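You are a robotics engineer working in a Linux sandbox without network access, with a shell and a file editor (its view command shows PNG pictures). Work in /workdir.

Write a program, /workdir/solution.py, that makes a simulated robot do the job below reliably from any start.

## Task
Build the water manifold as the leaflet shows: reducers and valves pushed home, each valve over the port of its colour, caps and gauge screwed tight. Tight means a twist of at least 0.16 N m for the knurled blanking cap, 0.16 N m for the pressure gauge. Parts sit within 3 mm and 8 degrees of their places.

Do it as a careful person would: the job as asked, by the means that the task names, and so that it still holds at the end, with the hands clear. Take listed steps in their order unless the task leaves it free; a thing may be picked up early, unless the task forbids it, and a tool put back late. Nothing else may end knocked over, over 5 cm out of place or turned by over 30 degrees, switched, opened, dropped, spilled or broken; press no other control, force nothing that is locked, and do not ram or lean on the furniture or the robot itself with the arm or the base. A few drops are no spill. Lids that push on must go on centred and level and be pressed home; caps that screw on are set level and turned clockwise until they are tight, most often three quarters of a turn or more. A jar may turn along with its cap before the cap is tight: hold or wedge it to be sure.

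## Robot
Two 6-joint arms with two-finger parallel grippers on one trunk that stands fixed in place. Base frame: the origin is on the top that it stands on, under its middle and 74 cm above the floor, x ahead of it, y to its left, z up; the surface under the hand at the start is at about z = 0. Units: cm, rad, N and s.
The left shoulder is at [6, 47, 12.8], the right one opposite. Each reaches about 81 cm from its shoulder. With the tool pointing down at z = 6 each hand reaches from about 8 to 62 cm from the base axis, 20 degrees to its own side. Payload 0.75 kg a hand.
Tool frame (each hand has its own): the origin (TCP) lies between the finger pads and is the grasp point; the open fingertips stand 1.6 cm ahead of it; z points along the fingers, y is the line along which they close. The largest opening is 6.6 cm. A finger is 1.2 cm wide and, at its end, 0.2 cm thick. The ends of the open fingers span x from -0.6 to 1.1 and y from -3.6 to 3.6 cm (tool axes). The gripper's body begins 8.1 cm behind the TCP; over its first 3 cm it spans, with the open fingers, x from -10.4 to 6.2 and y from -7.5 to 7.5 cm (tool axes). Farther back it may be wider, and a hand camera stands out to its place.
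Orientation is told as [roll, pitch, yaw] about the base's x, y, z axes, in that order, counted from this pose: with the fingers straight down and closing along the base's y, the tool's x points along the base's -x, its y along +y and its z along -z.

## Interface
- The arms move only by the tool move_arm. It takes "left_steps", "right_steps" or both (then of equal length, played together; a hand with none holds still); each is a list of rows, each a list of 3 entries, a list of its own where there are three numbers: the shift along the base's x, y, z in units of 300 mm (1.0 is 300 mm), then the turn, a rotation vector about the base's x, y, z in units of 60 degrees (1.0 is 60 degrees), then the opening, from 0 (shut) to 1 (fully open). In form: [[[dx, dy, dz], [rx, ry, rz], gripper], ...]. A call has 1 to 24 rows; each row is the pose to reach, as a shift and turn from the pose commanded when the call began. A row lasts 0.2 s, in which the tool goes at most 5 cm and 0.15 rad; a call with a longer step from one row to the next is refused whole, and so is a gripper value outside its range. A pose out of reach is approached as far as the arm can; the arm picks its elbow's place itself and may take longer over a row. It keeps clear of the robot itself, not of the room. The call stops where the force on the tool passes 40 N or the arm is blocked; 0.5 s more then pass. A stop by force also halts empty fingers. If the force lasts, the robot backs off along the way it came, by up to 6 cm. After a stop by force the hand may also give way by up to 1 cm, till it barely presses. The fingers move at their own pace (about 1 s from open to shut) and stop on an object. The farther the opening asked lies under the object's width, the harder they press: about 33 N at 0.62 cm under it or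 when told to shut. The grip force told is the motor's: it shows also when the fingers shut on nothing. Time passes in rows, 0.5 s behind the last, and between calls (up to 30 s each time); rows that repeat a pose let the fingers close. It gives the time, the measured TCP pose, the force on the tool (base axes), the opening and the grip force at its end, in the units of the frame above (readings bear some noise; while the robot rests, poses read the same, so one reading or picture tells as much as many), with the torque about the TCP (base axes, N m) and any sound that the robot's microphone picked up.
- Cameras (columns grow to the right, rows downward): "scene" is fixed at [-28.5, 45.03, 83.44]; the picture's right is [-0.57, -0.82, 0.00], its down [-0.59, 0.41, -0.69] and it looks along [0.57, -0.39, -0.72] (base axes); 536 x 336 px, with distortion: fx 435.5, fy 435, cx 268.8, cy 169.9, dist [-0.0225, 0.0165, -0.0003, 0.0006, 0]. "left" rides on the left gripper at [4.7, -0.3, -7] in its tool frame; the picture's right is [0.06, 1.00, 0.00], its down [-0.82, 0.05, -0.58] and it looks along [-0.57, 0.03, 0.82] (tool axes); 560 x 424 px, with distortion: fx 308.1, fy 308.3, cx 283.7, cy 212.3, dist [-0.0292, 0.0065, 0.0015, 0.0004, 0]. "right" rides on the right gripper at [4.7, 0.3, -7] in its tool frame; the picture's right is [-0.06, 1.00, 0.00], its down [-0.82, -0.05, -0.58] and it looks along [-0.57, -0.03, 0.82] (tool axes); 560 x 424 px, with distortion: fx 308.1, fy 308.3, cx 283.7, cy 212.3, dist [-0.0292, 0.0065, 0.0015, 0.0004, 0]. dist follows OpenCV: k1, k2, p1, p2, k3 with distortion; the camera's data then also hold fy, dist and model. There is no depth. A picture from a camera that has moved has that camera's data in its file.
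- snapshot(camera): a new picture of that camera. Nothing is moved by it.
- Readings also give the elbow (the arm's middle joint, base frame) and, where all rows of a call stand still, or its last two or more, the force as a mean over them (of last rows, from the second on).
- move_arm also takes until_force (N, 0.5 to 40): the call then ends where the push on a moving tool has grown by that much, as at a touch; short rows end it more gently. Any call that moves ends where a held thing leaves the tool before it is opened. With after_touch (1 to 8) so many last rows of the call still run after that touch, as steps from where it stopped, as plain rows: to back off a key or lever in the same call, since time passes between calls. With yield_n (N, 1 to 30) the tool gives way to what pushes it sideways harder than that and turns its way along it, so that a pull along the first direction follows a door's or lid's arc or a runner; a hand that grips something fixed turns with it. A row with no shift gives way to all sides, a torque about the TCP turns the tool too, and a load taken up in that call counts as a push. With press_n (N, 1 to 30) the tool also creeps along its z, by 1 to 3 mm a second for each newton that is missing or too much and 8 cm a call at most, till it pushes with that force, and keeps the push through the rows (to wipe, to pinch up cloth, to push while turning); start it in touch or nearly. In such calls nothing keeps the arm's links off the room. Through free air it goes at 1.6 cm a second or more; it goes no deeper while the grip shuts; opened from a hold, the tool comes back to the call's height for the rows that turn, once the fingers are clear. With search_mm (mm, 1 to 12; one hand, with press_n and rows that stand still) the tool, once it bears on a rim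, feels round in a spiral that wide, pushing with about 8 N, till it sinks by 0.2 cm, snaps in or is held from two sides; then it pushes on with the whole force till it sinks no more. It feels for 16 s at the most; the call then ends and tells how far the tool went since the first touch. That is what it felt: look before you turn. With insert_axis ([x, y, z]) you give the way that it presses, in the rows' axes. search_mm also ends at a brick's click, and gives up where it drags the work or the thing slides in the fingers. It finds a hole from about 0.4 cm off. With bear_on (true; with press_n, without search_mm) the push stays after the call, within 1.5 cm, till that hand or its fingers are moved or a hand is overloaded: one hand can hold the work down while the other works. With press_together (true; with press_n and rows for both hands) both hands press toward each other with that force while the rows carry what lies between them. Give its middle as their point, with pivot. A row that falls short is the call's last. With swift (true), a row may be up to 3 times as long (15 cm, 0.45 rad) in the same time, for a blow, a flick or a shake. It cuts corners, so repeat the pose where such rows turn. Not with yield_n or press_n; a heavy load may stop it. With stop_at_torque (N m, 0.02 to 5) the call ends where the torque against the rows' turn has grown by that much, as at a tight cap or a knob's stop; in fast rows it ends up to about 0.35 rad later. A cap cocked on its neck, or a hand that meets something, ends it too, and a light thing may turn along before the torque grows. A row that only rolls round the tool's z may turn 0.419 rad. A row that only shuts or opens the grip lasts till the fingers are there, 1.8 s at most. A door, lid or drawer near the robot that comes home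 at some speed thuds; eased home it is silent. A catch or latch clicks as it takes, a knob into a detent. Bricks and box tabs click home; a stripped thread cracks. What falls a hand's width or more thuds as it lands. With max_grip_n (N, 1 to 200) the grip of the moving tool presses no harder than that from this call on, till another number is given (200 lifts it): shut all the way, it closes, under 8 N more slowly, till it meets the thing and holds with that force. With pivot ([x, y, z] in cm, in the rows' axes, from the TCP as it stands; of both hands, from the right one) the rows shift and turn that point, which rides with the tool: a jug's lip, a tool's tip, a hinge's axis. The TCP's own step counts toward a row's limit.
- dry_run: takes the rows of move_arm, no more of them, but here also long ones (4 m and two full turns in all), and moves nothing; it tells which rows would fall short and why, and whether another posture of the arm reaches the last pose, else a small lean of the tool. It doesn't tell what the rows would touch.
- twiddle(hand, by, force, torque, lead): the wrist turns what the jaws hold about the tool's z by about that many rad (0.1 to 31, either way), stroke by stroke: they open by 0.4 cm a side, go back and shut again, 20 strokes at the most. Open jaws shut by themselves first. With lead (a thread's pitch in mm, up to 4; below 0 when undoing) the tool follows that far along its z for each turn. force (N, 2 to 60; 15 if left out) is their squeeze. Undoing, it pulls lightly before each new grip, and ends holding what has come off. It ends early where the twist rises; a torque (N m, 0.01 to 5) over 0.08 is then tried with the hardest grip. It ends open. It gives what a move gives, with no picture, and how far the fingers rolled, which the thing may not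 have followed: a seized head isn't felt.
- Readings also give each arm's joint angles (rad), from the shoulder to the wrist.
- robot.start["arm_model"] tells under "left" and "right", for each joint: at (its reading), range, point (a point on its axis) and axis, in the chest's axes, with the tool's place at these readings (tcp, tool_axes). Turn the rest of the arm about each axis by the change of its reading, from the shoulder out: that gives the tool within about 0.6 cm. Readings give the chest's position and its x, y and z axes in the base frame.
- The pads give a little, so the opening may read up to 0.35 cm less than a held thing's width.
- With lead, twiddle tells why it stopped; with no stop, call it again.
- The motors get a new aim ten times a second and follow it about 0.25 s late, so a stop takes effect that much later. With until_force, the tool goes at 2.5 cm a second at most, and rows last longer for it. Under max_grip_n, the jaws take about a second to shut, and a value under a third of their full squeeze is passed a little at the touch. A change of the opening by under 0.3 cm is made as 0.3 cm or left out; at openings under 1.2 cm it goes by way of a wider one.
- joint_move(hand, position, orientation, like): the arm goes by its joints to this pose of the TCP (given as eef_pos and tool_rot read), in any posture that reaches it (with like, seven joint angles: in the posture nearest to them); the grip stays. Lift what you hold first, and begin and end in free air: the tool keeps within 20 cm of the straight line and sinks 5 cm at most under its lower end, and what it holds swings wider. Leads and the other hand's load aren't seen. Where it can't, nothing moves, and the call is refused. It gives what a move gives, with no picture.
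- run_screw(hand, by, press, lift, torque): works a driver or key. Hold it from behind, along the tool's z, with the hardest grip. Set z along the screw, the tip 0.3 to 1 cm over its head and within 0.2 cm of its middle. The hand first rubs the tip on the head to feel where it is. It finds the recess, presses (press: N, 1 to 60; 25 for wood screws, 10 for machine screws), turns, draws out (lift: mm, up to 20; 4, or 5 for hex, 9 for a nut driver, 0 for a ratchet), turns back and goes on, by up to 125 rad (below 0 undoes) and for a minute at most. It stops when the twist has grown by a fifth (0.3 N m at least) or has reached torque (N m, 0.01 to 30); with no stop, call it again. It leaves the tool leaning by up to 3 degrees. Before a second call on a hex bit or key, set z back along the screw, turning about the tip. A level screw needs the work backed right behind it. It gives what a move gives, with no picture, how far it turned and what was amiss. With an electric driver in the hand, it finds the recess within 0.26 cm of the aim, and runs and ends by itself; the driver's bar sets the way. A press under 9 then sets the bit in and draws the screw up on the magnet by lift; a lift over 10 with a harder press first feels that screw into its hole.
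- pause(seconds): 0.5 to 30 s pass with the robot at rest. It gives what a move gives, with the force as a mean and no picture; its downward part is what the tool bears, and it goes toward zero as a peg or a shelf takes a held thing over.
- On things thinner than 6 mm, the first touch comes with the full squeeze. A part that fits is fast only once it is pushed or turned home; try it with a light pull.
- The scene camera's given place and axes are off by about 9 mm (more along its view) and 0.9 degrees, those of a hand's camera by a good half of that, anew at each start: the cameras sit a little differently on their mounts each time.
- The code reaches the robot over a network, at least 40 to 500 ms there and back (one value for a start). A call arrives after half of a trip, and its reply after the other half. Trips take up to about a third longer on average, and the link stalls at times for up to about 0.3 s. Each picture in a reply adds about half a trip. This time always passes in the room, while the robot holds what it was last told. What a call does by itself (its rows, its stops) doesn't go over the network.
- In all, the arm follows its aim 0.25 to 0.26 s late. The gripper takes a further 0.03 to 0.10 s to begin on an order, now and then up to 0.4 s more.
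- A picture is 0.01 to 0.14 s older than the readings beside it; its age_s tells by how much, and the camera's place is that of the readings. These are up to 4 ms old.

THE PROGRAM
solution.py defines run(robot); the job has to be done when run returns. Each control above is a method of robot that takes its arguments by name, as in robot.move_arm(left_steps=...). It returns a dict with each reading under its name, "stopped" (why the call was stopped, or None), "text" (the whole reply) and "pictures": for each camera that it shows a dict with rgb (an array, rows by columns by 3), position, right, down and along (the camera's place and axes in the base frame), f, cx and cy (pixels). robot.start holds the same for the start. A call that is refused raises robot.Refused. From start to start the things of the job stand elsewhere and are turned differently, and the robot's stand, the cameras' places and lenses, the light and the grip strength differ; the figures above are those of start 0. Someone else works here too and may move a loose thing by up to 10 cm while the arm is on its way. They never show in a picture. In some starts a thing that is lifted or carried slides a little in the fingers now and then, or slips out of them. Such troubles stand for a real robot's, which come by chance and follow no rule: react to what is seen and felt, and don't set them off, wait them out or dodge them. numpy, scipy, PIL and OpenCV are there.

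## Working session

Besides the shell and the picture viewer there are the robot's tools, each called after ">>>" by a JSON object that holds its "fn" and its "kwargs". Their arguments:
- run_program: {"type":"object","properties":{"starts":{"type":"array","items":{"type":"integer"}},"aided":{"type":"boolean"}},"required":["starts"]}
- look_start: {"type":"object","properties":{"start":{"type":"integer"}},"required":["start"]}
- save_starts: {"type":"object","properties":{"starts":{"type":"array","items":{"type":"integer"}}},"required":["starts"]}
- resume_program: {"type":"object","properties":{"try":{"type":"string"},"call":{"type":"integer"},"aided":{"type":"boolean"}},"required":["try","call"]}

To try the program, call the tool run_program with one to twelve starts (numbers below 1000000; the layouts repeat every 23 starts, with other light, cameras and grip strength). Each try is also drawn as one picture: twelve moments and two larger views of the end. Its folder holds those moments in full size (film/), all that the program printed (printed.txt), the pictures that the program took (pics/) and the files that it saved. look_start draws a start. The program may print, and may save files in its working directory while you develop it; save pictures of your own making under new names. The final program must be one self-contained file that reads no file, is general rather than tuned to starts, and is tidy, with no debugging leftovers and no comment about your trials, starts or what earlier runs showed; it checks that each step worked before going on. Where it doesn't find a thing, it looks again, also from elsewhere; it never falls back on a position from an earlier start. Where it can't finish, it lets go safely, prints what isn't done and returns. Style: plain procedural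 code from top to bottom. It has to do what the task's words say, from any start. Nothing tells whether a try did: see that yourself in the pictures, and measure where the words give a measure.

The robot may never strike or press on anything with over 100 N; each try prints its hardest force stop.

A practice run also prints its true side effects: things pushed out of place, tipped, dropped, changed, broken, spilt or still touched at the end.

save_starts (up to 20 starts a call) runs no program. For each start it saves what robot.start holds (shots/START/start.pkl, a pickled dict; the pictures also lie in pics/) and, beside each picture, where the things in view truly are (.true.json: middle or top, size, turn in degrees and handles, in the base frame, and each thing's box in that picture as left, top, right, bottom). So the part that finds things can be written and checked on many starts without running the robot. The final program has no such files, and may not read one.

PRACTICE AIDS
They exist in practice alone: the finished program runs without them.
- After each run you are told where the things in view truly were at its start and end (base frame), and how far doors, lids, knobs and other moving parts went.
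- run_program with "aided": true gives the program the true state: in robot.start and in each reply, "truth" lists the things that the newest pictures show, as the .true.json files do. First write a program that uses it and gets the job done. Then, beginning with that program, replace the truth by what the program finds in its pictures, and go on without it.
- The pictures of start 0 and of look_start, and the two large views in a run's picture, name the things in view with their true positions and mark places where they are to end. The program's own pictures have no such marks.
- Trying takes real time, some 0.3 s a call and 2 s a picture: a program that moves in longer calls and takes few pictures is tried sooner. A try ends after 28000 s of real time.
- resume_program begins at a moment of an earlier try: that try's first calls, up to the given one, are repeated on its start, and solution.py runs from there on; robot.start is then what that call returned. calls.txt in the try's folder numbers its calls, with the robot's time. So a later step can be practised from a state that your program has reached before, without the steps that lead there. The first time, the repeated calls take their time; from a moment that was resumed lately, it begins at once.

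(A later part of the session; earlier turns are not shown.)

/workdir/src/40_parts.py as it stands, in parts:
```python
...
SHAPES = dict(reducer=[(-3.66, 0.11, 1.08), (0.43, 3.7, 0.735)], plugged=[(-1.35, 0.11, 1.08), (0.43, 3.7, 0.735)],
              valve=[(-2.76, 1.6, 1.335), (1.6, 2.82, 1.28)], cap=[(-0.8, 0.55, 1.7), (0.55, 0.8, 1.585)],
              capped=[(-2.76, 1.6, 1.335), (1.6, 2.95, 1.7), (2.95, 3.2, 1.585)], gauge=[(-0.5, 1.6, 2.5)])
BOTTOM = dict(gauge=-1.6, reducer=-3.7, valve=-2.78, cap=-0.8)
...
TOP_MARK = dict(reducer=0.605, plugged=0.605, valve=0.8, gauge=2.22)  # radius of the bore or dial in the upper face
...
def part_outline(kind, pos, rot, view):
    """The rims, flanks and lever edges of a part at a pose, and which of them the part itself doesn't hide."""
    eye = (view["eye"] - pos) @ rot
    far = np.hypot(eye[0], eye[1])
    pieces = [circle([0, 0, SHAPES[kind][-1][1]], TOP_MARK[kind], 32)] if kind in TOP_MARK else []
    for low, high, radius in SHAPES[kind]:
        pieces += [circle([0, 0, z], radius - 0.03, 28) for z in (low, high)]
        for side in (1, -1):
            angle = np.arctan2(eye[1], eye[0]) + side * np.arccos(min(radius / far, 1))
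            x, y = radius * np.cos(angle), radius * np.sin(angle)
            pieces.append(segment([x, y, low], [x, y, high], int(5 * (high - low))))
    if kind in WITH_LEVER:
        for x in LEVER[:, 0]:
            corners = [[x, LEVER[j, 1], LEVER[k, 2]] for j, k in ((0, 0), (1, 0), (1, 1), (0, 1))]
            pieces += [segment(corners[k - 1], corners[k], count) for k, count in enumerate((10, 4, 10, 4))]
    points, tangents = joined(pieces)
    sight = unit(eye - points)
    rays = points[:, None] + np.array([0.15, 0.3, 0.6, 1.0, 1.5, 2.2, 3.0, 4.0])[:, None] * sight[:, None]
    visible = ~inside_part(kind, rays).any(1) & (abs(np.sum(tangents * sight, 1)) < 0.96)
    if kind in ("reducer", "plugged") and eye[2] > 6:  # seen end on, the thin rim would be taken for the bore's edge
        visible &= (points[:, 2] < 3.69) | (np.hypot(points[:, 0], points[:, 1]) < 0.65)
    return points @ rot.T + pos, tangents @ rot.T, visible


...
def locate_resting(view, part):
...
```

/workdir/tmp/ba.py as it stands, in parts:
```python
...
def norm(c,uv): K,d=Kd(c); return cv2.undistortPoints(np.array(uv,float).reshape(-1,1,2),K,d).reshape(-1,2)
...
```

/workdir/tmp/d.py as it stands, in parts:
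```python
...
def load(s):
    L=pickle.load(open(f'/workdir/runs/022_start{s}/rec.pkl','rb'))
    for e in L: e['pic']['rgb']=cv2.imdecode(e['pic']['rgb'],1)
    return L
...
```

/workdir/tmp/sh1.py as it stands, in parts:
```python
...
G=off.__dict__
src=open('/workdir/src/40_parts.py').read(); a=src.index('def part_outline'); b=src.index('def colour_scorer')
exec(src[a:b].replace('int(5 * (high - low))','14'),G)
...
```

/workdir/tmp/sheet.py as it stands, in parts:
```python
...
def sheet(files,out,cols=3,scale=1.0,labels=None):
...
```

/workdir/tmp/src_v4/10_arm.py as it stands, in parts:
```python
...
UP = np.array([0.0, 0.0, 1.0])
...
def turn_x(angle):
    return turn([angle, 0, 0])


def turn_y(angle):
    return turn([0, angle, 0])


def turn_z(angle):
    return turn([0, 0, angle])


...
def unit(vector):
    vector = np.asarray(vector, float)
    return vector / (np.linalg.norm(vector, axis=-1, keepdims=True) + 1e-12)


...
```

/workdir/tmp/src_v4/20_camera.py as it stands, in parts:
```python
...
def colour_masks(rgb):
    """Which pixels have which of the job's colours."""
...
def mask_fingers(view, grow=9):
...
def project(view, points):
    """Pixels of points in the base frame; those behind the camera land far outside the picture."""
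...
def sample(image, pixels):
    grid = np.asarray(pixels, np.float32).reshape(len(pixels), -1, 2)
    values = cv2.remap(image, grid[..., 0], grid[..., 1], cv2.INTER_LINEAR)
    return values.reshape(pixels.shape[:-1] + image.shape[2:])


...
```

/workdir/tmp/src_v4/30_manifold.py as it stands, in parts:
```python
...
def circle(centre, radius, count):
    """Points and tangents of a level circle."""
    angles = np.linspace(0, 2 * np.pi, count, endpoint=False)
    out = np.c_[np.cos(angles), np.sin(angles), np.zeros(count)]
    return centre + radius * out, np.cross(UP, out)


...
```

View /workdir/tmp/a.png

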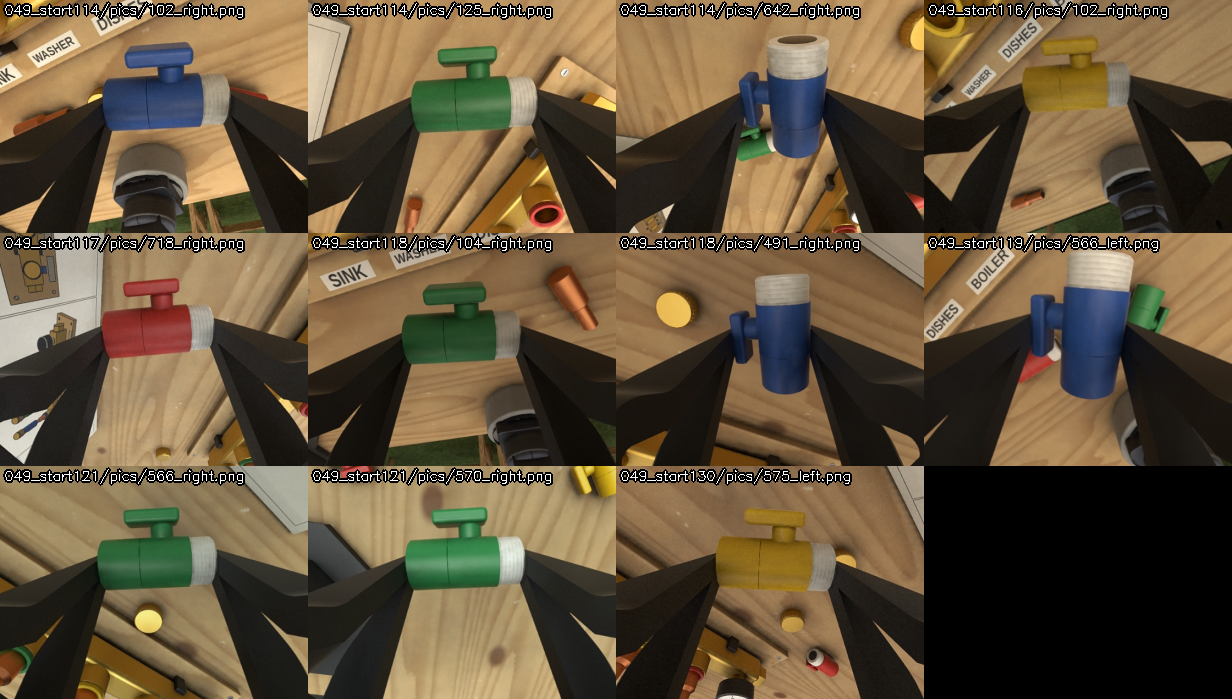

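```bash
cd /workdir; ls runs/057_start66/views | tr '\n' ' '; ls runs/057_start66/ck; cat tmp/dev.py; cat src/20_camera.py | sed -n 1,170p
```

```text
0071.pkl 0074.pkl 0077.pkl 0083.pkl 0087.pkl 0089.pkl 0091.pkl 0093.pkl 0095.pkl 0097.pkl 0099.pkl 0104.pkl 0106.pkl 0108.pkl 0110.pkl 0112.pkl 0114.pkl 0116.pkl 0121.pkl 0124.pkl 0135.pkl 0137.pkl 0145.pkl 0148.pkl 0154.pkl 0157.pkl 0166.pkl 0168.pkl 0170.pkl 0172.pkl 0174.pkl 0176.pkl 0178.pkl 0183.pkl 0185.pkl 0187.pkl 0189.pkl 0191.pkl 0193.pkl 0195.pkl 0200.pkl 0203.pkl 0206.pkl 0212.pkl 0215.pkl 0221.pkl 0224.pkl 0228.pkl 0234.pkl 0236.pkl 0243.pkl 0248.pkl 0250.pkl 0252.pkl 0254.pkl 0256.pkl 0258.pkl 0260.pkl 0265.pkl 0267.pkl 0269.pkl 0271.pkl 0273.pkl 0275.pkl 0277.pkl 0282.pkl 0285.pkl 0288.pkl 0291.pkl 0295.pkl 0301.pkl 0304.pkl 0310.pkl 0313.pkl 0317.pkl 0322.pkl 0324.pkl 0331.pkl 0334.pkl 0337.pkl 0342.pkl 0345.pkl 0354.pkl 0356.pkl 0358.pkl 0360.pkl 0362.pkl 0364.pkl 0366.pkl 0371.pkl 0373.pkl 0375.pkl 0377.pkl 0379.pkl 0381.pkl 0383.pkl 0068.pkl
0083.pkl
0135.pkl
0155.pkl
0212.pkl
0234.pkl
0243.pkl
0301.pkl
0322.pkl
0343.pkl


# ======== development wrappers (not part of the program)
import time, pickle, traceback, inspect as _insp, os
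np.set_printoptions(suppress=True,linewidth=220,precision=2)
T0=time.time(); OUT=open('out.txt','a'); DEPTH=[0]; JOB=[None]; CALLS=[0]; TRUTH=[[]]; PICS=[0]
def log(*a):
    j=JOB[0]; print('%4d %6.1f'%(CALLS[0],j['reply']['clock'] if j else 0),'  '*DEPTH[0]+' '.join(str(x) for x in a),file=OUT,flush=True)
def brief(x):
    if isinstance(x,dict):
        if 'robot' in x: return ''
        if 'rgb' in x: return 'view'
        if 'name' in x and 'pose' in x: return x['name']+str(np.round(x['pose'][0],1))
        if 'clock' in x: return 'STOP:'+x['stopped'][:90] if x['stopped'] else 'ok'
        return '{}'
    if isinstance(x,np.ndarray): return str(np.round(x,2)) if x.size<7 else ''
    if isinstance(x,list) and x and isinstance(x[0],np.ndarray): return '%drows'%len(x)
    if isinstance(x,(tuple,list)): return '('+','.join(brief(v) for v in x[:4])+')'
    if isinstance(x,(float,np.floating)): return '%.3f'%x
    return str(x)[:20] if not callable(x) else ''
def state(hand):
    j=JOB[0]; r=j['reply']; p,R=tool_pose(j,hand)
    return 'tcp %s z %s q5 %.2f F %s tw %.2f w %.2f %s'%(p,R[:2,2].round(3),joints(j,hand)[5],np.round(r[hand+'_contact_force']).astype(int),twist(j,hand),r[hand+'_grip_width'],r.get('heard') or '')
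def wrap(name,enter=False,st=False):
    f=globals()[name]
    def g(*a,**k):
        head=name+' '+' '.join(filter(None,[brief(x) for x in a]+['%s=%s'%(n,brief(v)) for n,v in k.items()]))
        c0=CALLS[0]
        if enter: log('>',head); DEPTH[0]+=1
        try: r=f(*a,**k)
        except Exception as e:
            log('!!',name,repr(e)[:200]); raise
        finally:
            if enter: DEPTH[0]-=1
        if not enter: log(head,'->',brief(r),'[%d]'%(CALLS[0]-c0),state(a[1]) if st else '')
        elif r is not None: log('<',name,brief(r))
        return r
    globals()[name]=g
class Spy:
    def __init__(s,robot): s.r=robot; s.start=robot.start; s.Refused=robot.Refused
    def __getattr__(s,n):
        f=getattr(s.r,n)
        def g(**k):
            r=f(**k); CALLS[0]+=1
            if r.get('clock',0)>3300: raise TimeoutError('dev abort')
            if n=='snapshot': PICS[0]+=1; TRUTH[0]=r.get('truth',[])
            if r.get('stopped') or r.get('heard'): log('   reply:',r.get('stopped'),r.get('heard'))
            return r
        return g
_look=look; VIEWS=[]
def look(job,hand):
    v=_look(job,hand); os.makedirs('views',exist_ok=True); tag='%04d'%CALLS[0]; v['tag']=tag
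    keep={k:x for k,x in v.items() if k not in('rgb','masks','fingers')}; keep['rgb']=cv2.imencode('.png',np.clip(v['rgb'][:,:,::-1],0,255).astype(np.uint8))[1]; keep['truth']=TRUTH[0]; keep['fits']=[]
    v['keep']=keep; pickle.dump(keep,open('views/'+tag+'.pkl','wb'))
    return v
_locate=locate
def locate(view,name,pose,axes,shift,tilt,kind=None):
    r=_locate(view,name,pose,axes,shift,tilt,kind); p=r[0]; floor=-9
    if 'keep' in view:
        view['keep']['fits'].append(dict(args=(name,pose,axes,shift,tilt,kind,floor),result=r,fingers=cv2.imencode('.png',view['fingers'])[1])); pickle.dump(view['keep'],open('views/'+view['tag']+'.pkl','wb'))
    T=sorted([t for t in TRUTH[0] if label(name) in t['name']],key=lambda t:np.linalg.norm(np.array(t['centre'])-p[0]))[:1]
    c=p[0]+(.63*p[1][:,0] if name in COLOURS else 0)
    log('locate',name,kind or '','sure %.2f'%r[1],'at',p[0],'moved',(p[0]-pose[0])@axes,np.degrees(turn_vector(p[1]@pose[1].T)@axes).round(1),'tilt %.1f yaw %.1f'%(np.degrees(np.arccos(p[1][2,2])),np.degrees(np.arctan2(p[1][1,0],p[1][0,0]))),*['| err %s tilt %s yaw %s'%(c-t['centre'],t['tilt'],t['yaw']) for t in T])
    return r
_nudge=nudge
def nudge(job,hand,goal):
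    _nudge(job,hand,goal)
    if _insp.stack()[1].function!='settle': log('nudge',forward(hand,goal)[0],state(hand))
_seen=seen_mouth
def seen_mouth(job,view,station):
    r=_seen(job,view,station); log('mouth',station,r,None if r is None else r-known_mouth(job,station)); return r
def checkpoint(job):
    os.makedirs('ck',exist_ok=True); pickle.dump({k:v for k,v in job.items() if k not in('robot','reply')},open('ck/%04d.pkl'%CALLS[0],'wb'))
for n in 'first_survey search look_round clear_the_way pick drag put_down hand_over fetch enter set_on push_home screw_tight take_hold check_in_place tighten_cap tighten_gauge turn_valve wedge_and_twist work_in lever_error back_off let_go withdraw mount'.split(): wrap(n,True)
for n in 'settle roll grip steady_twist strain'.split(): wrap(n,False,True)
for n in 'calibrate choose_grasp free_place plan_hand_over lever_yaw'.split(): wrap(n)
def ckwrap(name):
    f=globals()[name]
    def g(job,*a,**k): checkpoint(job); return f(job,*a,**k)
    globals()[name]=g
for n in 'mount set_on screw_tight tighten_cap hand_over clear_the_way back_off put_down'.split(): ckwrap(n)
_stock=take_stock
def take_stock(job,views):
    _stock(job,views); log('stock',job['manifold'],len(views),' '.join('%s(%.0f,%.0f)%.2f'%(p['name'][:3],*p['pose'][0][:2],p['score']) for p in job['parts']))
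    for h in SIDE: log('  ',h,np.degrees(job[h]['offset']),job[h]['mount'][:3],np.degrees(job[h]['mount'][3:]))
_new=new_job
def new_job(robot):
    JOB[0]=_new(robot); return JOB[0]
def resumed(robot,path):
    job=JOB[0]=dict(pickle.load(open(path,'rb')),robot=Spy(robot),reply=robot.start); CALLS[0]=int(os.path.basename(path)[:4]); return job
_run=run
def run(robot):
    try: _run(Spy(robot))
    except Exception: log(traceback.format_exc()); print(traceback.format_exc()[-300:])
    log('end real %d pics %d'%(time.time()-T0,PICS[0]))


# ---------------------------------------------------------------- cameras

WOOD = np.array([170.0, 134.0, 90.0])


def colour_masks(rgb):
    """Which pixels have which of the job's colours."""
    warm, rich = np.log(rgb[..., 0] / rgb[..., 1]), np.log(rgb[..., 1] / rgb[..., 2])
    lit = rgb.max(-1) > 45
    red = lit & (warm > 0.6) & (rich < 0.1 + 0.4 * warm)
    coppery = warm > np.maximum(0.3 + 0.27 * rich, 0.42)
    glint = (rgb[..., 1] > 190) & (rich > 0.25 + 1.3 * warm) | (rgb[..., 1] > 150) & (warm < 0.13) & (rich > 0.23)
    copper = cv2.morphologyEx((lit & coppery & ~red & (rich > 0.35)).astype(np.uint8), cv2.MORPH_OPEN, np.ones((2, 2)))
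    gleam = cv2.morphologyEx(copper, cv2.MORPH_CLOSE, cv2.getStructuringElement(cv2.MORPH_ELLIPSE, (21, 21))) > 0
    gleam &= (rgb[..., 0] > min(190, 0.9 * rgb[..., 0].max())) & ~red
    return dict(blue=lit & (warm < -0.08) & (rich < -0.2), green=lit & (warm < -0.25) & (rich > 0.2), red=red,
                copper=(copper > 0) | gleam, gold=lit & ~coppery & (warm > -0.05) & ((rich > 0.6) | glint),
                white=(rgb[..., 2] > 85) & (abs(warm - 0.04) < 0.12) & (abs(rich - 0.08) < 0.15),
                wood=(rgb[..., 0] > 70) & ~coppery & (warm > 0.13) & (abs(rich - 0.42) < 0.16),
                dark=(rgb.max(-1) < 75) & (abs(warm - 0.08) < 0.25) & (rich < 0.45) | (rgb.max(-1) < 32))


def take_picture(job, hand):
    """A picture from a hand's camera, colour-balanced on the bench's wood, with the camera's place as told."""
    picture = job["robot"].snapshot(camera=hand)["pictures"][hand]
    rgb = cv2.GaussianBlur(picture["rgb"].astype(np.float32), (0, 0), 0.6) + 1
    r, g, b = rgb[::4, ::4].reshape(-1, 3).T
    wood = (r > 1.1 * g) & (r < 1.5 * g) & (g > 1.25 * b) & (g < 1.75 * b) & (g > 60)
    if wood.sum() > 1500:
        job[hand]["gain"] = WOOD / np.median([r[wood], g[wood], b[wood]], axis=1)
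    rgb *= job[hand]["gain"].astype(np.float32)
    u, _, v = np.linalg.svd(np.c_[picture["right"], picture["down"], picture["along"]])
    pos, rot = read_pose(job["reply"], hand)
    return dict(hand=hand, rgb=rgb, masks=colour_masks(rgb), told=(np.array(picture["position"]), u @ v),
                seat=np.r_[rot.T @ (picture["position"] - pos), turn_vector(rot.T @ u @ v)],
                width=job["reply"][hand + "_grip_width"], dist=np.array(picture["dist"], float),
                lens=np.array([[picture["f"], 0, picture["cx"]], [0, picture["fy"], picture["cy"]], [0, 0, 1]]))


def seat_camera(view, seat):
    """Reckon the joint readings from the camera's told place, which is finer than the encoders' steps."""
    rot = view["told"][1] @ turn(seat[3:]).T
    view.update(seat=seat, seat_axes=turn(seat[3:]), reading=inverse(view["hand"], view["told"][0] - rot @ seat[:3], rot))


def place_camera(view, offset, mount):
    """Set the tool's and the camera's true places from the joint offsets and the error of the camera's mount."""
    pos, rot = view["tool"] = forward(view["hand"], view["reading"] + offset)
    view["eye"] = pos + rot @ (view["seat"][:3] + mount[:3])
    view["axes"] = rot @ turn(mount[3:]) @ view["seat_axes"]
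    return view


def finger_edges(width, side, length):
    """In the tool's frame: the corners of a fingertip, and where its two long edges lie that far behind it."""
    y = width / 2 + 0.05
    return np.array([[-0.24 - 0.17 * length, y, 1.6 - length], [-0.24, y, 1.6], [0.78, y, 1.6], [0.78, y + 0.2, 1.6],
                     [0.78 + 0.18 * length, y + 0.2 + 0.5 * length, 1.6 - length]]) * [1, side, 1]


def mask_fingers(view, grow=9):
    pos, rot = view["tool"]
    mask = np.zeros(view["rgb"].shape[:2], np.uint8)
    for side in (1, -1):
        corners = np.r_[finger_edges(view["width"], side, 4.5), finger_edges(view["width"], side, 7.0)[:1]]
        pixels = project(view, corners @ rot.T + pos)
        outer = pixels[4] + 3 * (pixels[4] - pixels[3])
        cv2.fillConvexPoly(mask, cv2.convexHull(np.r_[pixels, [outer, outer + [0, 900]]].astype(np.int32)), 1)
    view["fingers"] = cv2.dilate(mask, np.ones((grow, grow)))


def mask_balls(view, balls):
    """Leave what these balls cover out of account, like the fingers."""
    depths = (balls[:, :3] - view["eye"]) @ view["axes"][:, 2]
    for pixel, depth, radius in zip(project(view, balls[:, :3]), depths, balls[:, 3]):
        if depth > radius:
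            cv2.circle(view["fingers"], np.rint(pixel).astype(int), int(view["lens"][0, 0] * radius / depth + 4), 1, -1)


def look(job, hand):
    view = take_picture(job, hand)
    seat_camera(view, job[hand]["seat"])
    mask_fingers(place_camera(view, job[hand]["offset"], job[hand]["mount"]))
    return view


def project(view, points):
    """Pixels of points in the base frame; those behind the camera land far outside the picture."""
    local = (points - view["eye"]) @ view["axes"]
    a, b = (np.clip(local[..., k] / np.maximum(local[..., 2], 1e-3), -3, 3) for k in (0, 1))
    k1, k2, p1, p2 = view["dist"][:4]
    r = a * a + b * b
    gain = 1 + k1 * r + k2 * r * r
    bent = np.stack([a * gain + 2 * p1 * a * b + p2 * (r + 2 * a * a),
                     b * gain + 2 * p2 * a * b + p1 * (r + 2 * b * b)], -1)
    return bent * np.diag(view["lens"])[:2] + view["lens"][:2, 2]


def on_level(view, pixels, height):
    """Where the rays through these pixels meet a level plane."""
    flat = cv2.undistortPoints(np.asarray(pixels, float).reshape(-1, 1, 2), view["lens"], view["dist"])[:, 0]
    rays = np.c_[flat, np.ones(len(flat))] @ view["axes"].T
    return view["eye"] + rays * ((height - view["eye"][2]) / np.minimum(rays[:, 2], -0.05))[:, None]


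def in_picture(view, pixels, margin=3):
    return np.all((pixels > margin) & (pixels < np.array(view["rgb"].shape[1::-1]) - 1 - margin), axis=-1)


def sample(image, pixels):
    grid = np.asarray(pixels, np.float32).reshape(len(pixels), -1, 2)
    values = cv2.remap(image, grid[..., 0], grid[..., 1], cv2.INTER_LINEAR)
    return values.reshape(pixels.shape[:-1] + image.shape[2:])


def blobs(mask, least=12):
    """The pixels (column, row) of each connected patch of a mask."""
    _, labels, stats, _ = cv2.connectedComponentsWithStats(mask.astype(np.uint8))
    found = []
    for k in np.flatnonzero(stats[1:, 4] >= least) + 1:
        left, top, width, height = stats[k, :4]
        found.append(np.argwhere(labels[top:top + height, left:left + width] == k)[:, ::-1] + [left, top])
    return found


def find_edges(view, pixels, inward, reach):
    """The strongest colour step near each pixel along its normal: how far off it lies, and how strong it is."""
    along = np.arange(-reach - 1, reach + 1.01, 0.5)
    profile = sample(view["rgb"], pixels[:, None] + along[:, None] * inward[:, None])
    step = np.linalg.norm(np.sqrt(profile[:, 2:]) - np.sqrt(profile[:, :-2]), axis=2)
    best = np.clip((step * np.exp(-0.5 * (along[1:-1] / reach) ** 2)).argmax(1), 1, len(along) - 4)
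    before, peak, after = (step[np.arange(len(best)), best + k] for k in (-1, 0, 1))
    fine = np.clip(0.5 * (before - after) / np.minimum(before - 2 * peak + after, -1e-6), -1, 1)
    return along[best + 1] + 0.5 * fine, peak


def fit_outline(views, outline, start, spread, reaches=(6, 4, 3, 2, 2), guess=None):
    """Fit a model's parameters to the edges in the views.

    outline(values, view) gives points on the model's outline, their tangents, and which of them the view can see.
    Returns the values, the share of the outline that met an edge, and how many points did.
    """
    start = np.array(start, float)
    values = start if guess is None else guess
    for reach in reaches:
        seen, expected = [], 0
        for view in views:
            points, tangents, visible = outline(values, view)
            pixels = project(view, points)
            normals = unit((project(view, points + 0.01 * tangents) - pixels)[:, ::-1] * [1, -1])
            visible = visible & in_picture(view, pixels) & (sample(view["fingers"], pixels) == 0)
            off, strength = find_edges(view, pixels, normals, reach)
            use = visible & (strength > 0.25)
            expected += visible.sum()
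            if use.any():
                seen.append((view, use, (pixels + off[:, None] * normals)[use], normals[use]))

        def misses(x):
            return np.concatenate([np.sum((project(view, outline(x, view)[0][use]) - edge) * normals, 1)
                                   for view, use, edge, normals in seen] + [np.zeros(0)])

        def cost(x):
            miss = misses(x) / (reach / 4)
            return np.r_[np.sign(miss) * np.sqrt(np.log1p(miss**2)), (x - start) / spread]

        values = least_squares(cost, values, x_scale=np.broadcast_to(spread, start.shape), max_nfev=8).x
    met = int(np.sum(abs(misses(values)) < 1.0))
    return values, met / max(expected, 1), met
```

```bash
cd /workdir; cat > tmp/vload.py <<'E'
import sys,json,glob,re,pickle,numpy as np,cv2
src=''.join(open(f).read() for f in sorted(glob.glob('/workdir/src/*.py'))); exec(src,globals())
np.set_printoptions(suppress=True,precision=2,linewidth=200)
sys.path.insert(0,'/workdir/tmp'); from sheet import sheet
def vload(f):
    v=pickle.load(open(f,'rb')); v['rgb']=np.maximum(cv2.imdecode(v['rgb'],1)[:,:,::-1].astype(np.float32),1); v['masks']=colour_masks(v['rgb']); mask_fingers(v); return v
def crop(v,c,size=3.2,n=220):
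    p=project(v,np.array([c]))[0]; dist=np.linalg.norm(v['eye']-c); r=int(308*size/dist)
    im=cv2.copyMakeBorder(np.clip(v['rgb'][:,:,::-1],0,255).astype(np.uint8),200,200,200,200,0)
    return cv2.resize(im[int(p[1])+200-r:int(p[1])+200+r,int(p[0])+200-r:int(p[0])+200+r],(n,n),interpolation=cv2.INTER_CUBIC)
E
cat > tmp/u1.py <<'E'
exec(open('tmp/vload.py').read())
ims=[];labs=[]
for f in sorted(glob.glob('runs/057_start66/views/*.pkl')):
    n=int(f[-8:-4])
    if not 215<=n<=334: continue
    v=vload(f); c=np.array([13.6,18.3,1.0]); p=project(v,c[None])[0]
    if not(30<p[0]<530 and 30<p[1]<394): continue
    ims.append(crop(v,c)); labs.append('%d %.0f'%(n,np.linalg.norm(v['eye']-c)))
sheet(ims,'tmp/a.png',6,1,labs)
E
python3 tmp/u1.py
```

```text
(no output)
```

View /workdir/tmp/a.png

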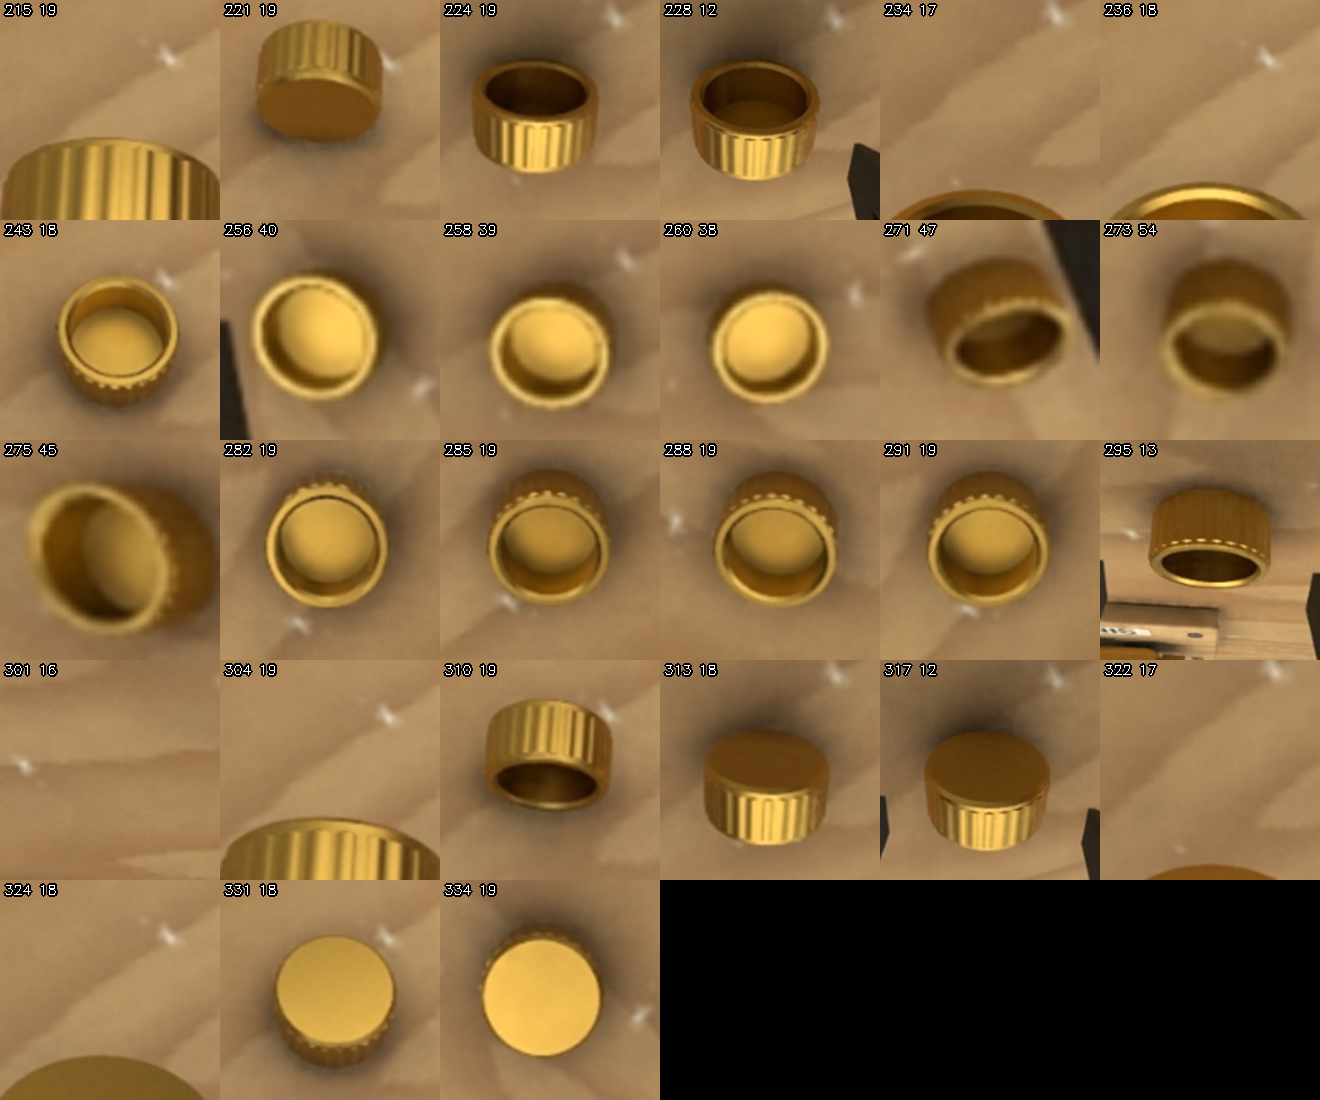

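```bash
cd /workdir; ls -d runs/*/views | wc -l; cat > tmp/u2.py <<'E'
exec(open('tmp/vload.py').read())
out=[]
for f in sorted(glob.glob('runs/05*/views/*.pkl')+glob.glob('runs/04*/views/*.pkl')):
    k=pickle.load(open(f,'rb')); F=[x for x in k.get('fits',[]) if x['args'][0]=='cap' and x['result'][0][0][2]<2 and x['args'][5] is None]
    if not F: continue
    T=sorted([t for t in k['truth'] if 'blanking' in t['name']],key=lambda t:np.linalg.norm(np.array(t['centre'])-F[0]['result'][0][0]))[:1]
    if not T or np.linalg.norm(np.array(T[0]['centre'])-F[0]['result'][0][0])>1.5: continue
    if np.linalg.norm(k['eye']-F[0]['result'][0][0])<15: continue
    out.append((f,F[0]['args'][1][0],F[0]['result'],T[0]['tilt'],T[0]['yaw']))
pickle.dump(out,open('tmp/capviews.pkl','wb')); print(len(out),[ (o[0][-8:-4],o[3]) for o in out if o[3]>5])
s=np.array([o[2][1] for o in out if o[3]<5]); print(np.percentile(s,[0,1,5,25,50]))
E
python3 tmp/u2.py
```

```text
77
169 [('0221', 90), ('0224', 90), ('0243', 180), ('0282', 180), ('0285', 180), ('0288', 180), ('0291', 180), ('0310', 90), ('0313', 90)]
[0.51 0.52 0.57 0.63 0.67]
```

```bash
cd /workdir; cat > tmp/u3.py <<'E'
exec(open('tmp/vload.py').read())
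C=pickle.load(open('tmp/capviews.pkl','rb'))
def metric(view,pose):
    pos,rot=pose; facing=unit(view['eye']-pos)@rot[:,2]
    rings=[circle(0.8*np.sign(facing)*UP,r,24)[0]@rot.T+pos for r in (0.8,0.95,1.1,1.25,1.48)]
    s=sample(view['rgb'][...,0],project(view,np.array(rings)))
    return facing,np.percentile(s[2]/s[4],20),np.percentile(s[:4].min(0)/s[4],20),np.percentile(s[:4].min(0)/s.max(0),20),np.percentile(s[:4].min(0)/s.max(0),35)
R=[]
for f,guess,res,tilt,yaw in C:
    v=vload(f)
    if tilt==90:
        k=pickle.load(open(f,'rb')); res=max([x['result'] for x in k['fits']],key=lambda r:r[1])
    m=metric(v,res[0])
    if tilt>5: print(f[-8:-4],tilt,np.array(m))
    else: R.append(m)
print(np.percentile(R,[0,1,5,50],axis=0))
E
python3 tmp/u3.py
```

```text
0221 90 [0.55 1.   0.98 0.93 0.96]
0224 90 [-0.52  0.31  0.29  0.29  0.31]
0243 180 [0.89 0.7  0.63 0.61 0.65]
0282 180 [0.96 0.58 0.52 0.5  0.55]
0285 180 [0.87 0.65 0.56 0.53 0.57]
0288 180 [0.86 0.67 0.58 0.52 0.55]
0291 180 [0.86 0.6  0.54 0.51 0.56]
0310 90 [0.43 0.51 0.47 0.47 0.55]
0313 90 [0.51 0.95 0.94 0.91 0.93]
[[0.54 0.85 0.84 0.84 0.92]
 [0.76 0.93 0.89 0.89 0.93]
 [0.95 0.97 0.95 0.93 0.94]
 [0.96 1.01 1.   0.96 0.97]]
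```

```bash
cd /workdir; python3 - <<'E'
p='src/40_parts.py'; s=open(p).read()
s=s.replace('''    pieces = [circle([0, 0, SHAPES[kind][-1][1]], TOP_MARK[kind], 32)] if kind in TOP_MARK else []
''','''    pieces = [circle([0, 0, SHAPES[kind][-1][1]], TOP_MARK[kind], 32)] if kind in TOP_MARK else []
    if kind == "cap":
        pieces.append(circle([0, 0, BOTTOM[kind]], 1.35, 28))
''')
open(p,'w').write(s)
E
cat > tmp/u4.py <<'E'
exec(open('tmp/vload.py').read())
C=pickle.load(open('tmp/capviews.pkl','rb'))
def metric(view,pose):
    pos,rot=pose; facing=unit(view['eye']-pos)@rot[:,2]
    rings=[circle(0.8*np.sign(facing)*UP,r,24)[0]@rot.T+pos for r in (0.8,0.95,1.1,1.25,1.48)]
    s=sample(view['rgb'][...,0],project(view,np.array(rings)))
    return facing,np.percentile(s[:4].min(0)/s[4],20)
for f,guess,res,tilt,yaw in [c for c in C if c[3]>5]+sorted([c for c in C if c[3]<5],key=lambda c:c[2][1])[:14]:
    v=vload(f); place=guess[:2]
    poses=[(np.r_[place,.8],turn_x(np.pi*k)) for k in (0,1)]+[(np.r_[place,1.65],turn_z(h)@turn_y(np.pi/2)) for h in np.radians(np.arange(0,360,24))]
    F=[locate_resting(v,dict(name='cap',pose=p)) for p in poses]; M=[metric(v,x[0]) for x in F]
    ok=[(m[1]<0.73)==(m[0]<0) for m in M]
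    rim=sorted([(x[1],o,abs(m[0]),np.degrees(np.arctan2(x[0][1][1,2],x[0][1][0,2]))) for x,o,m in list(zip(F,ok,M))[2:]],reverse=True)
    print(f[5:-4].replace('views/',''),tilt,yaw,'up %.2f %d down %.2f %d'%(F[0][1],ok[0],F[1][1],ok[1]),'rim',' | '.join('%.2f %d f%.2f %.0f'%r for r in rim[:4]),flush=True)
E
python3 tmp/u4.py
```

```text
057_start66/0221 90 -121.0 up 0.39 1 down 0.33 0 rim 0.82 1 f0.55 149 | 0.80 1 f0.55 149 | 0.80 1 f0.55 149 | 0.79 1 f0.55 149
057_start66/0224 90 -121.0 up 0.45 1 down 0.50 0 rim 0.72 1 f0.52 148 | 0.70 1 f0.52 148 | 0.70 1 f0.52 153 | 0.68 1 f0.52 150
057_start66/0243 180 -57.0 up 0.58 0 down 0.67 1 rim 0.56 1 f0.09 47 | 0.55 1 f0.36 8 | 0.54 0 f0.24 -90 | 0.52 0 f0.35 -173
057_start66/0282 180 -57.0 up 0.53 0 down 0.68 1 rim 0.53 1 f0.08 28 | 0.50 1 f0.29 146 | 0.49 0 f0.11 -161 | 0.48 0 f0.17 -96
057_start66/0285 180 -57.0 up 0.55 0 down 0.63 1 rim 0.55 1 f0.22 29 | 0.53 1 f0.42 -1 | 0.53 1 f0.05 63 | 0.51 1 f0.50 148
057_start66/0288 180 -57.0 up 0.57 0 down 0.70 1 rim 0.51 0 f0.11 129 | 0.51 0 f0.11 128 | 0.51 0 f0.08 -78 | 0.50 1 f0.19 90
057_start66/0291 180 -57.0 up 0.58 0 down 0.66 1 rim 0.61 1 f0.21 19 | 0.54 0 f0.03 42 | 0.50 1 f0.19 22 | 0.49 1 f0.51 134
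057_start66/0310 90 59.0 up 0.47 1 down 0.60 0 rim 0.69 0 f0.43 150 | 0.69 0 f0.43 149 | 0.68 0 f0.43 150 | 0.68 0 f0.43 150
057_start66/0313 90 59.0 up 0.41 1 down 0.49 0 rim 0.74 1 f0.51 -31 | 0.73 1 f0.51 -31 | 0.73 1 f0.51 -30 | 0.71 1 f0.51 -30
041_start15/0705 0 121.0 up 0.52 1 down 0.46 0 rim 0.52 0 f0.16 29 | 0.42 1 f0.27 59 | 0.40 0 f0.00 158 | 0.40 1 f0.26 94
041_start18/0817 0 -138.0 up 0.54 1 down 0.35 0 rim 0.32 1 f0.23 19 | 0.31 1 f0.09 -61 | 0.31 1 f0.23 -19 | 0.29 1 f0.17 -45
042_start32/1175 0 -133.0 up 0.52 1 down 0.34 0 rim 0.31 1 f0.28 153 | 0.30 1 f0.25 148 | 0.30 0 f0.02 -100 | 0.29 1 f0.03 89
042_start34/0911 0 122.0 up 0.55 1 down 0.43 0 rim 0.38 1 f0.21 -143 | 0.34 1 f0.21 -169 | 0.34 1 f0.17 177 | 0.31 0 f0.26 44
041_start15/0795 0 -12.0 up 0.56 1 down 0.53 0 rim 0.39 0 f0.01 -169 | 0.38 1 f0.14 40 | 0.38 1 f0.27 113 | 0.38 0 f0.28 -78
041_start3/0724 0 -142.0 up 0.56 1 down 0.43 0 rim 0.43 1 f0.20 122 | 0.40 0 f0.03 -163 | 0.39 1 f0.20 122 | 0.32 0 f0.14 -121
042_start37/0779 0 170.0 up 0.56 1 down 0.37 0 rim 0.32 0 f0.05 -57 | 0.32 1 f0.18 156 | 0.30 0 f0.19 -19 | 0.29 1 f0.23 -173
041_start8/0855 0 -86.0 up 0.58 1 down 0.37 0 rim 0.31 0 f0.26 -19 | 0.30 1 f0.17 92 | 0.29 0 f0.29 -49 | 0.29 0 f0.07 25
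041_start21/0861 0 -75.0 up 0.57 1 down 0.38 0 rim 0.38 0 f0.28 17 | 0.33 1 f0.22 172 | 0.33 0 f0.29 41 | 0.33 0 f0.22 68
041_start0/0695 0 -108.0 up 0.57 1 down 0.40 0 rim 0.39 1 f0.20 168 | 0.36 1 f0.04 100 | 0.35 1 f0.15 -150 | 0.33 1 f0.05 -115
041_start20/0955 0 -48.0 up 0.56 1 down 0.39 0 rim 0.37 1 f0.17 -176 | 0.32 1 f0.14 -76 | 0.31 0 f0.08 -27 | 0.31 1 f0.02 147
041_start22/0976 0 -175.0 up 0.57 1 down 0.34 0 rim 0.41 1 f0.05 51 | 0.29 0 f0.08 -124 | 0.29 0 f0.08 -125 | 0.28 0 f0.24 -49
041_start3/0727 0 -142.0 up 0.51 1 down 0.49 0 rim 0.47 1 f0.20 128 | 0.44 1 f0.03 57 | 0.41 1 f0.14 85 | 0.36 1 f0.21 100
041_start1/0091 0 109.0 up 0.59 1 down 0.48 0 rim 0.42 1 f0.38 -26 | 0.42 0 f0.34 -137 | 0.39 0 f0.33 144 | 0.38 0 f0.35 -138
```

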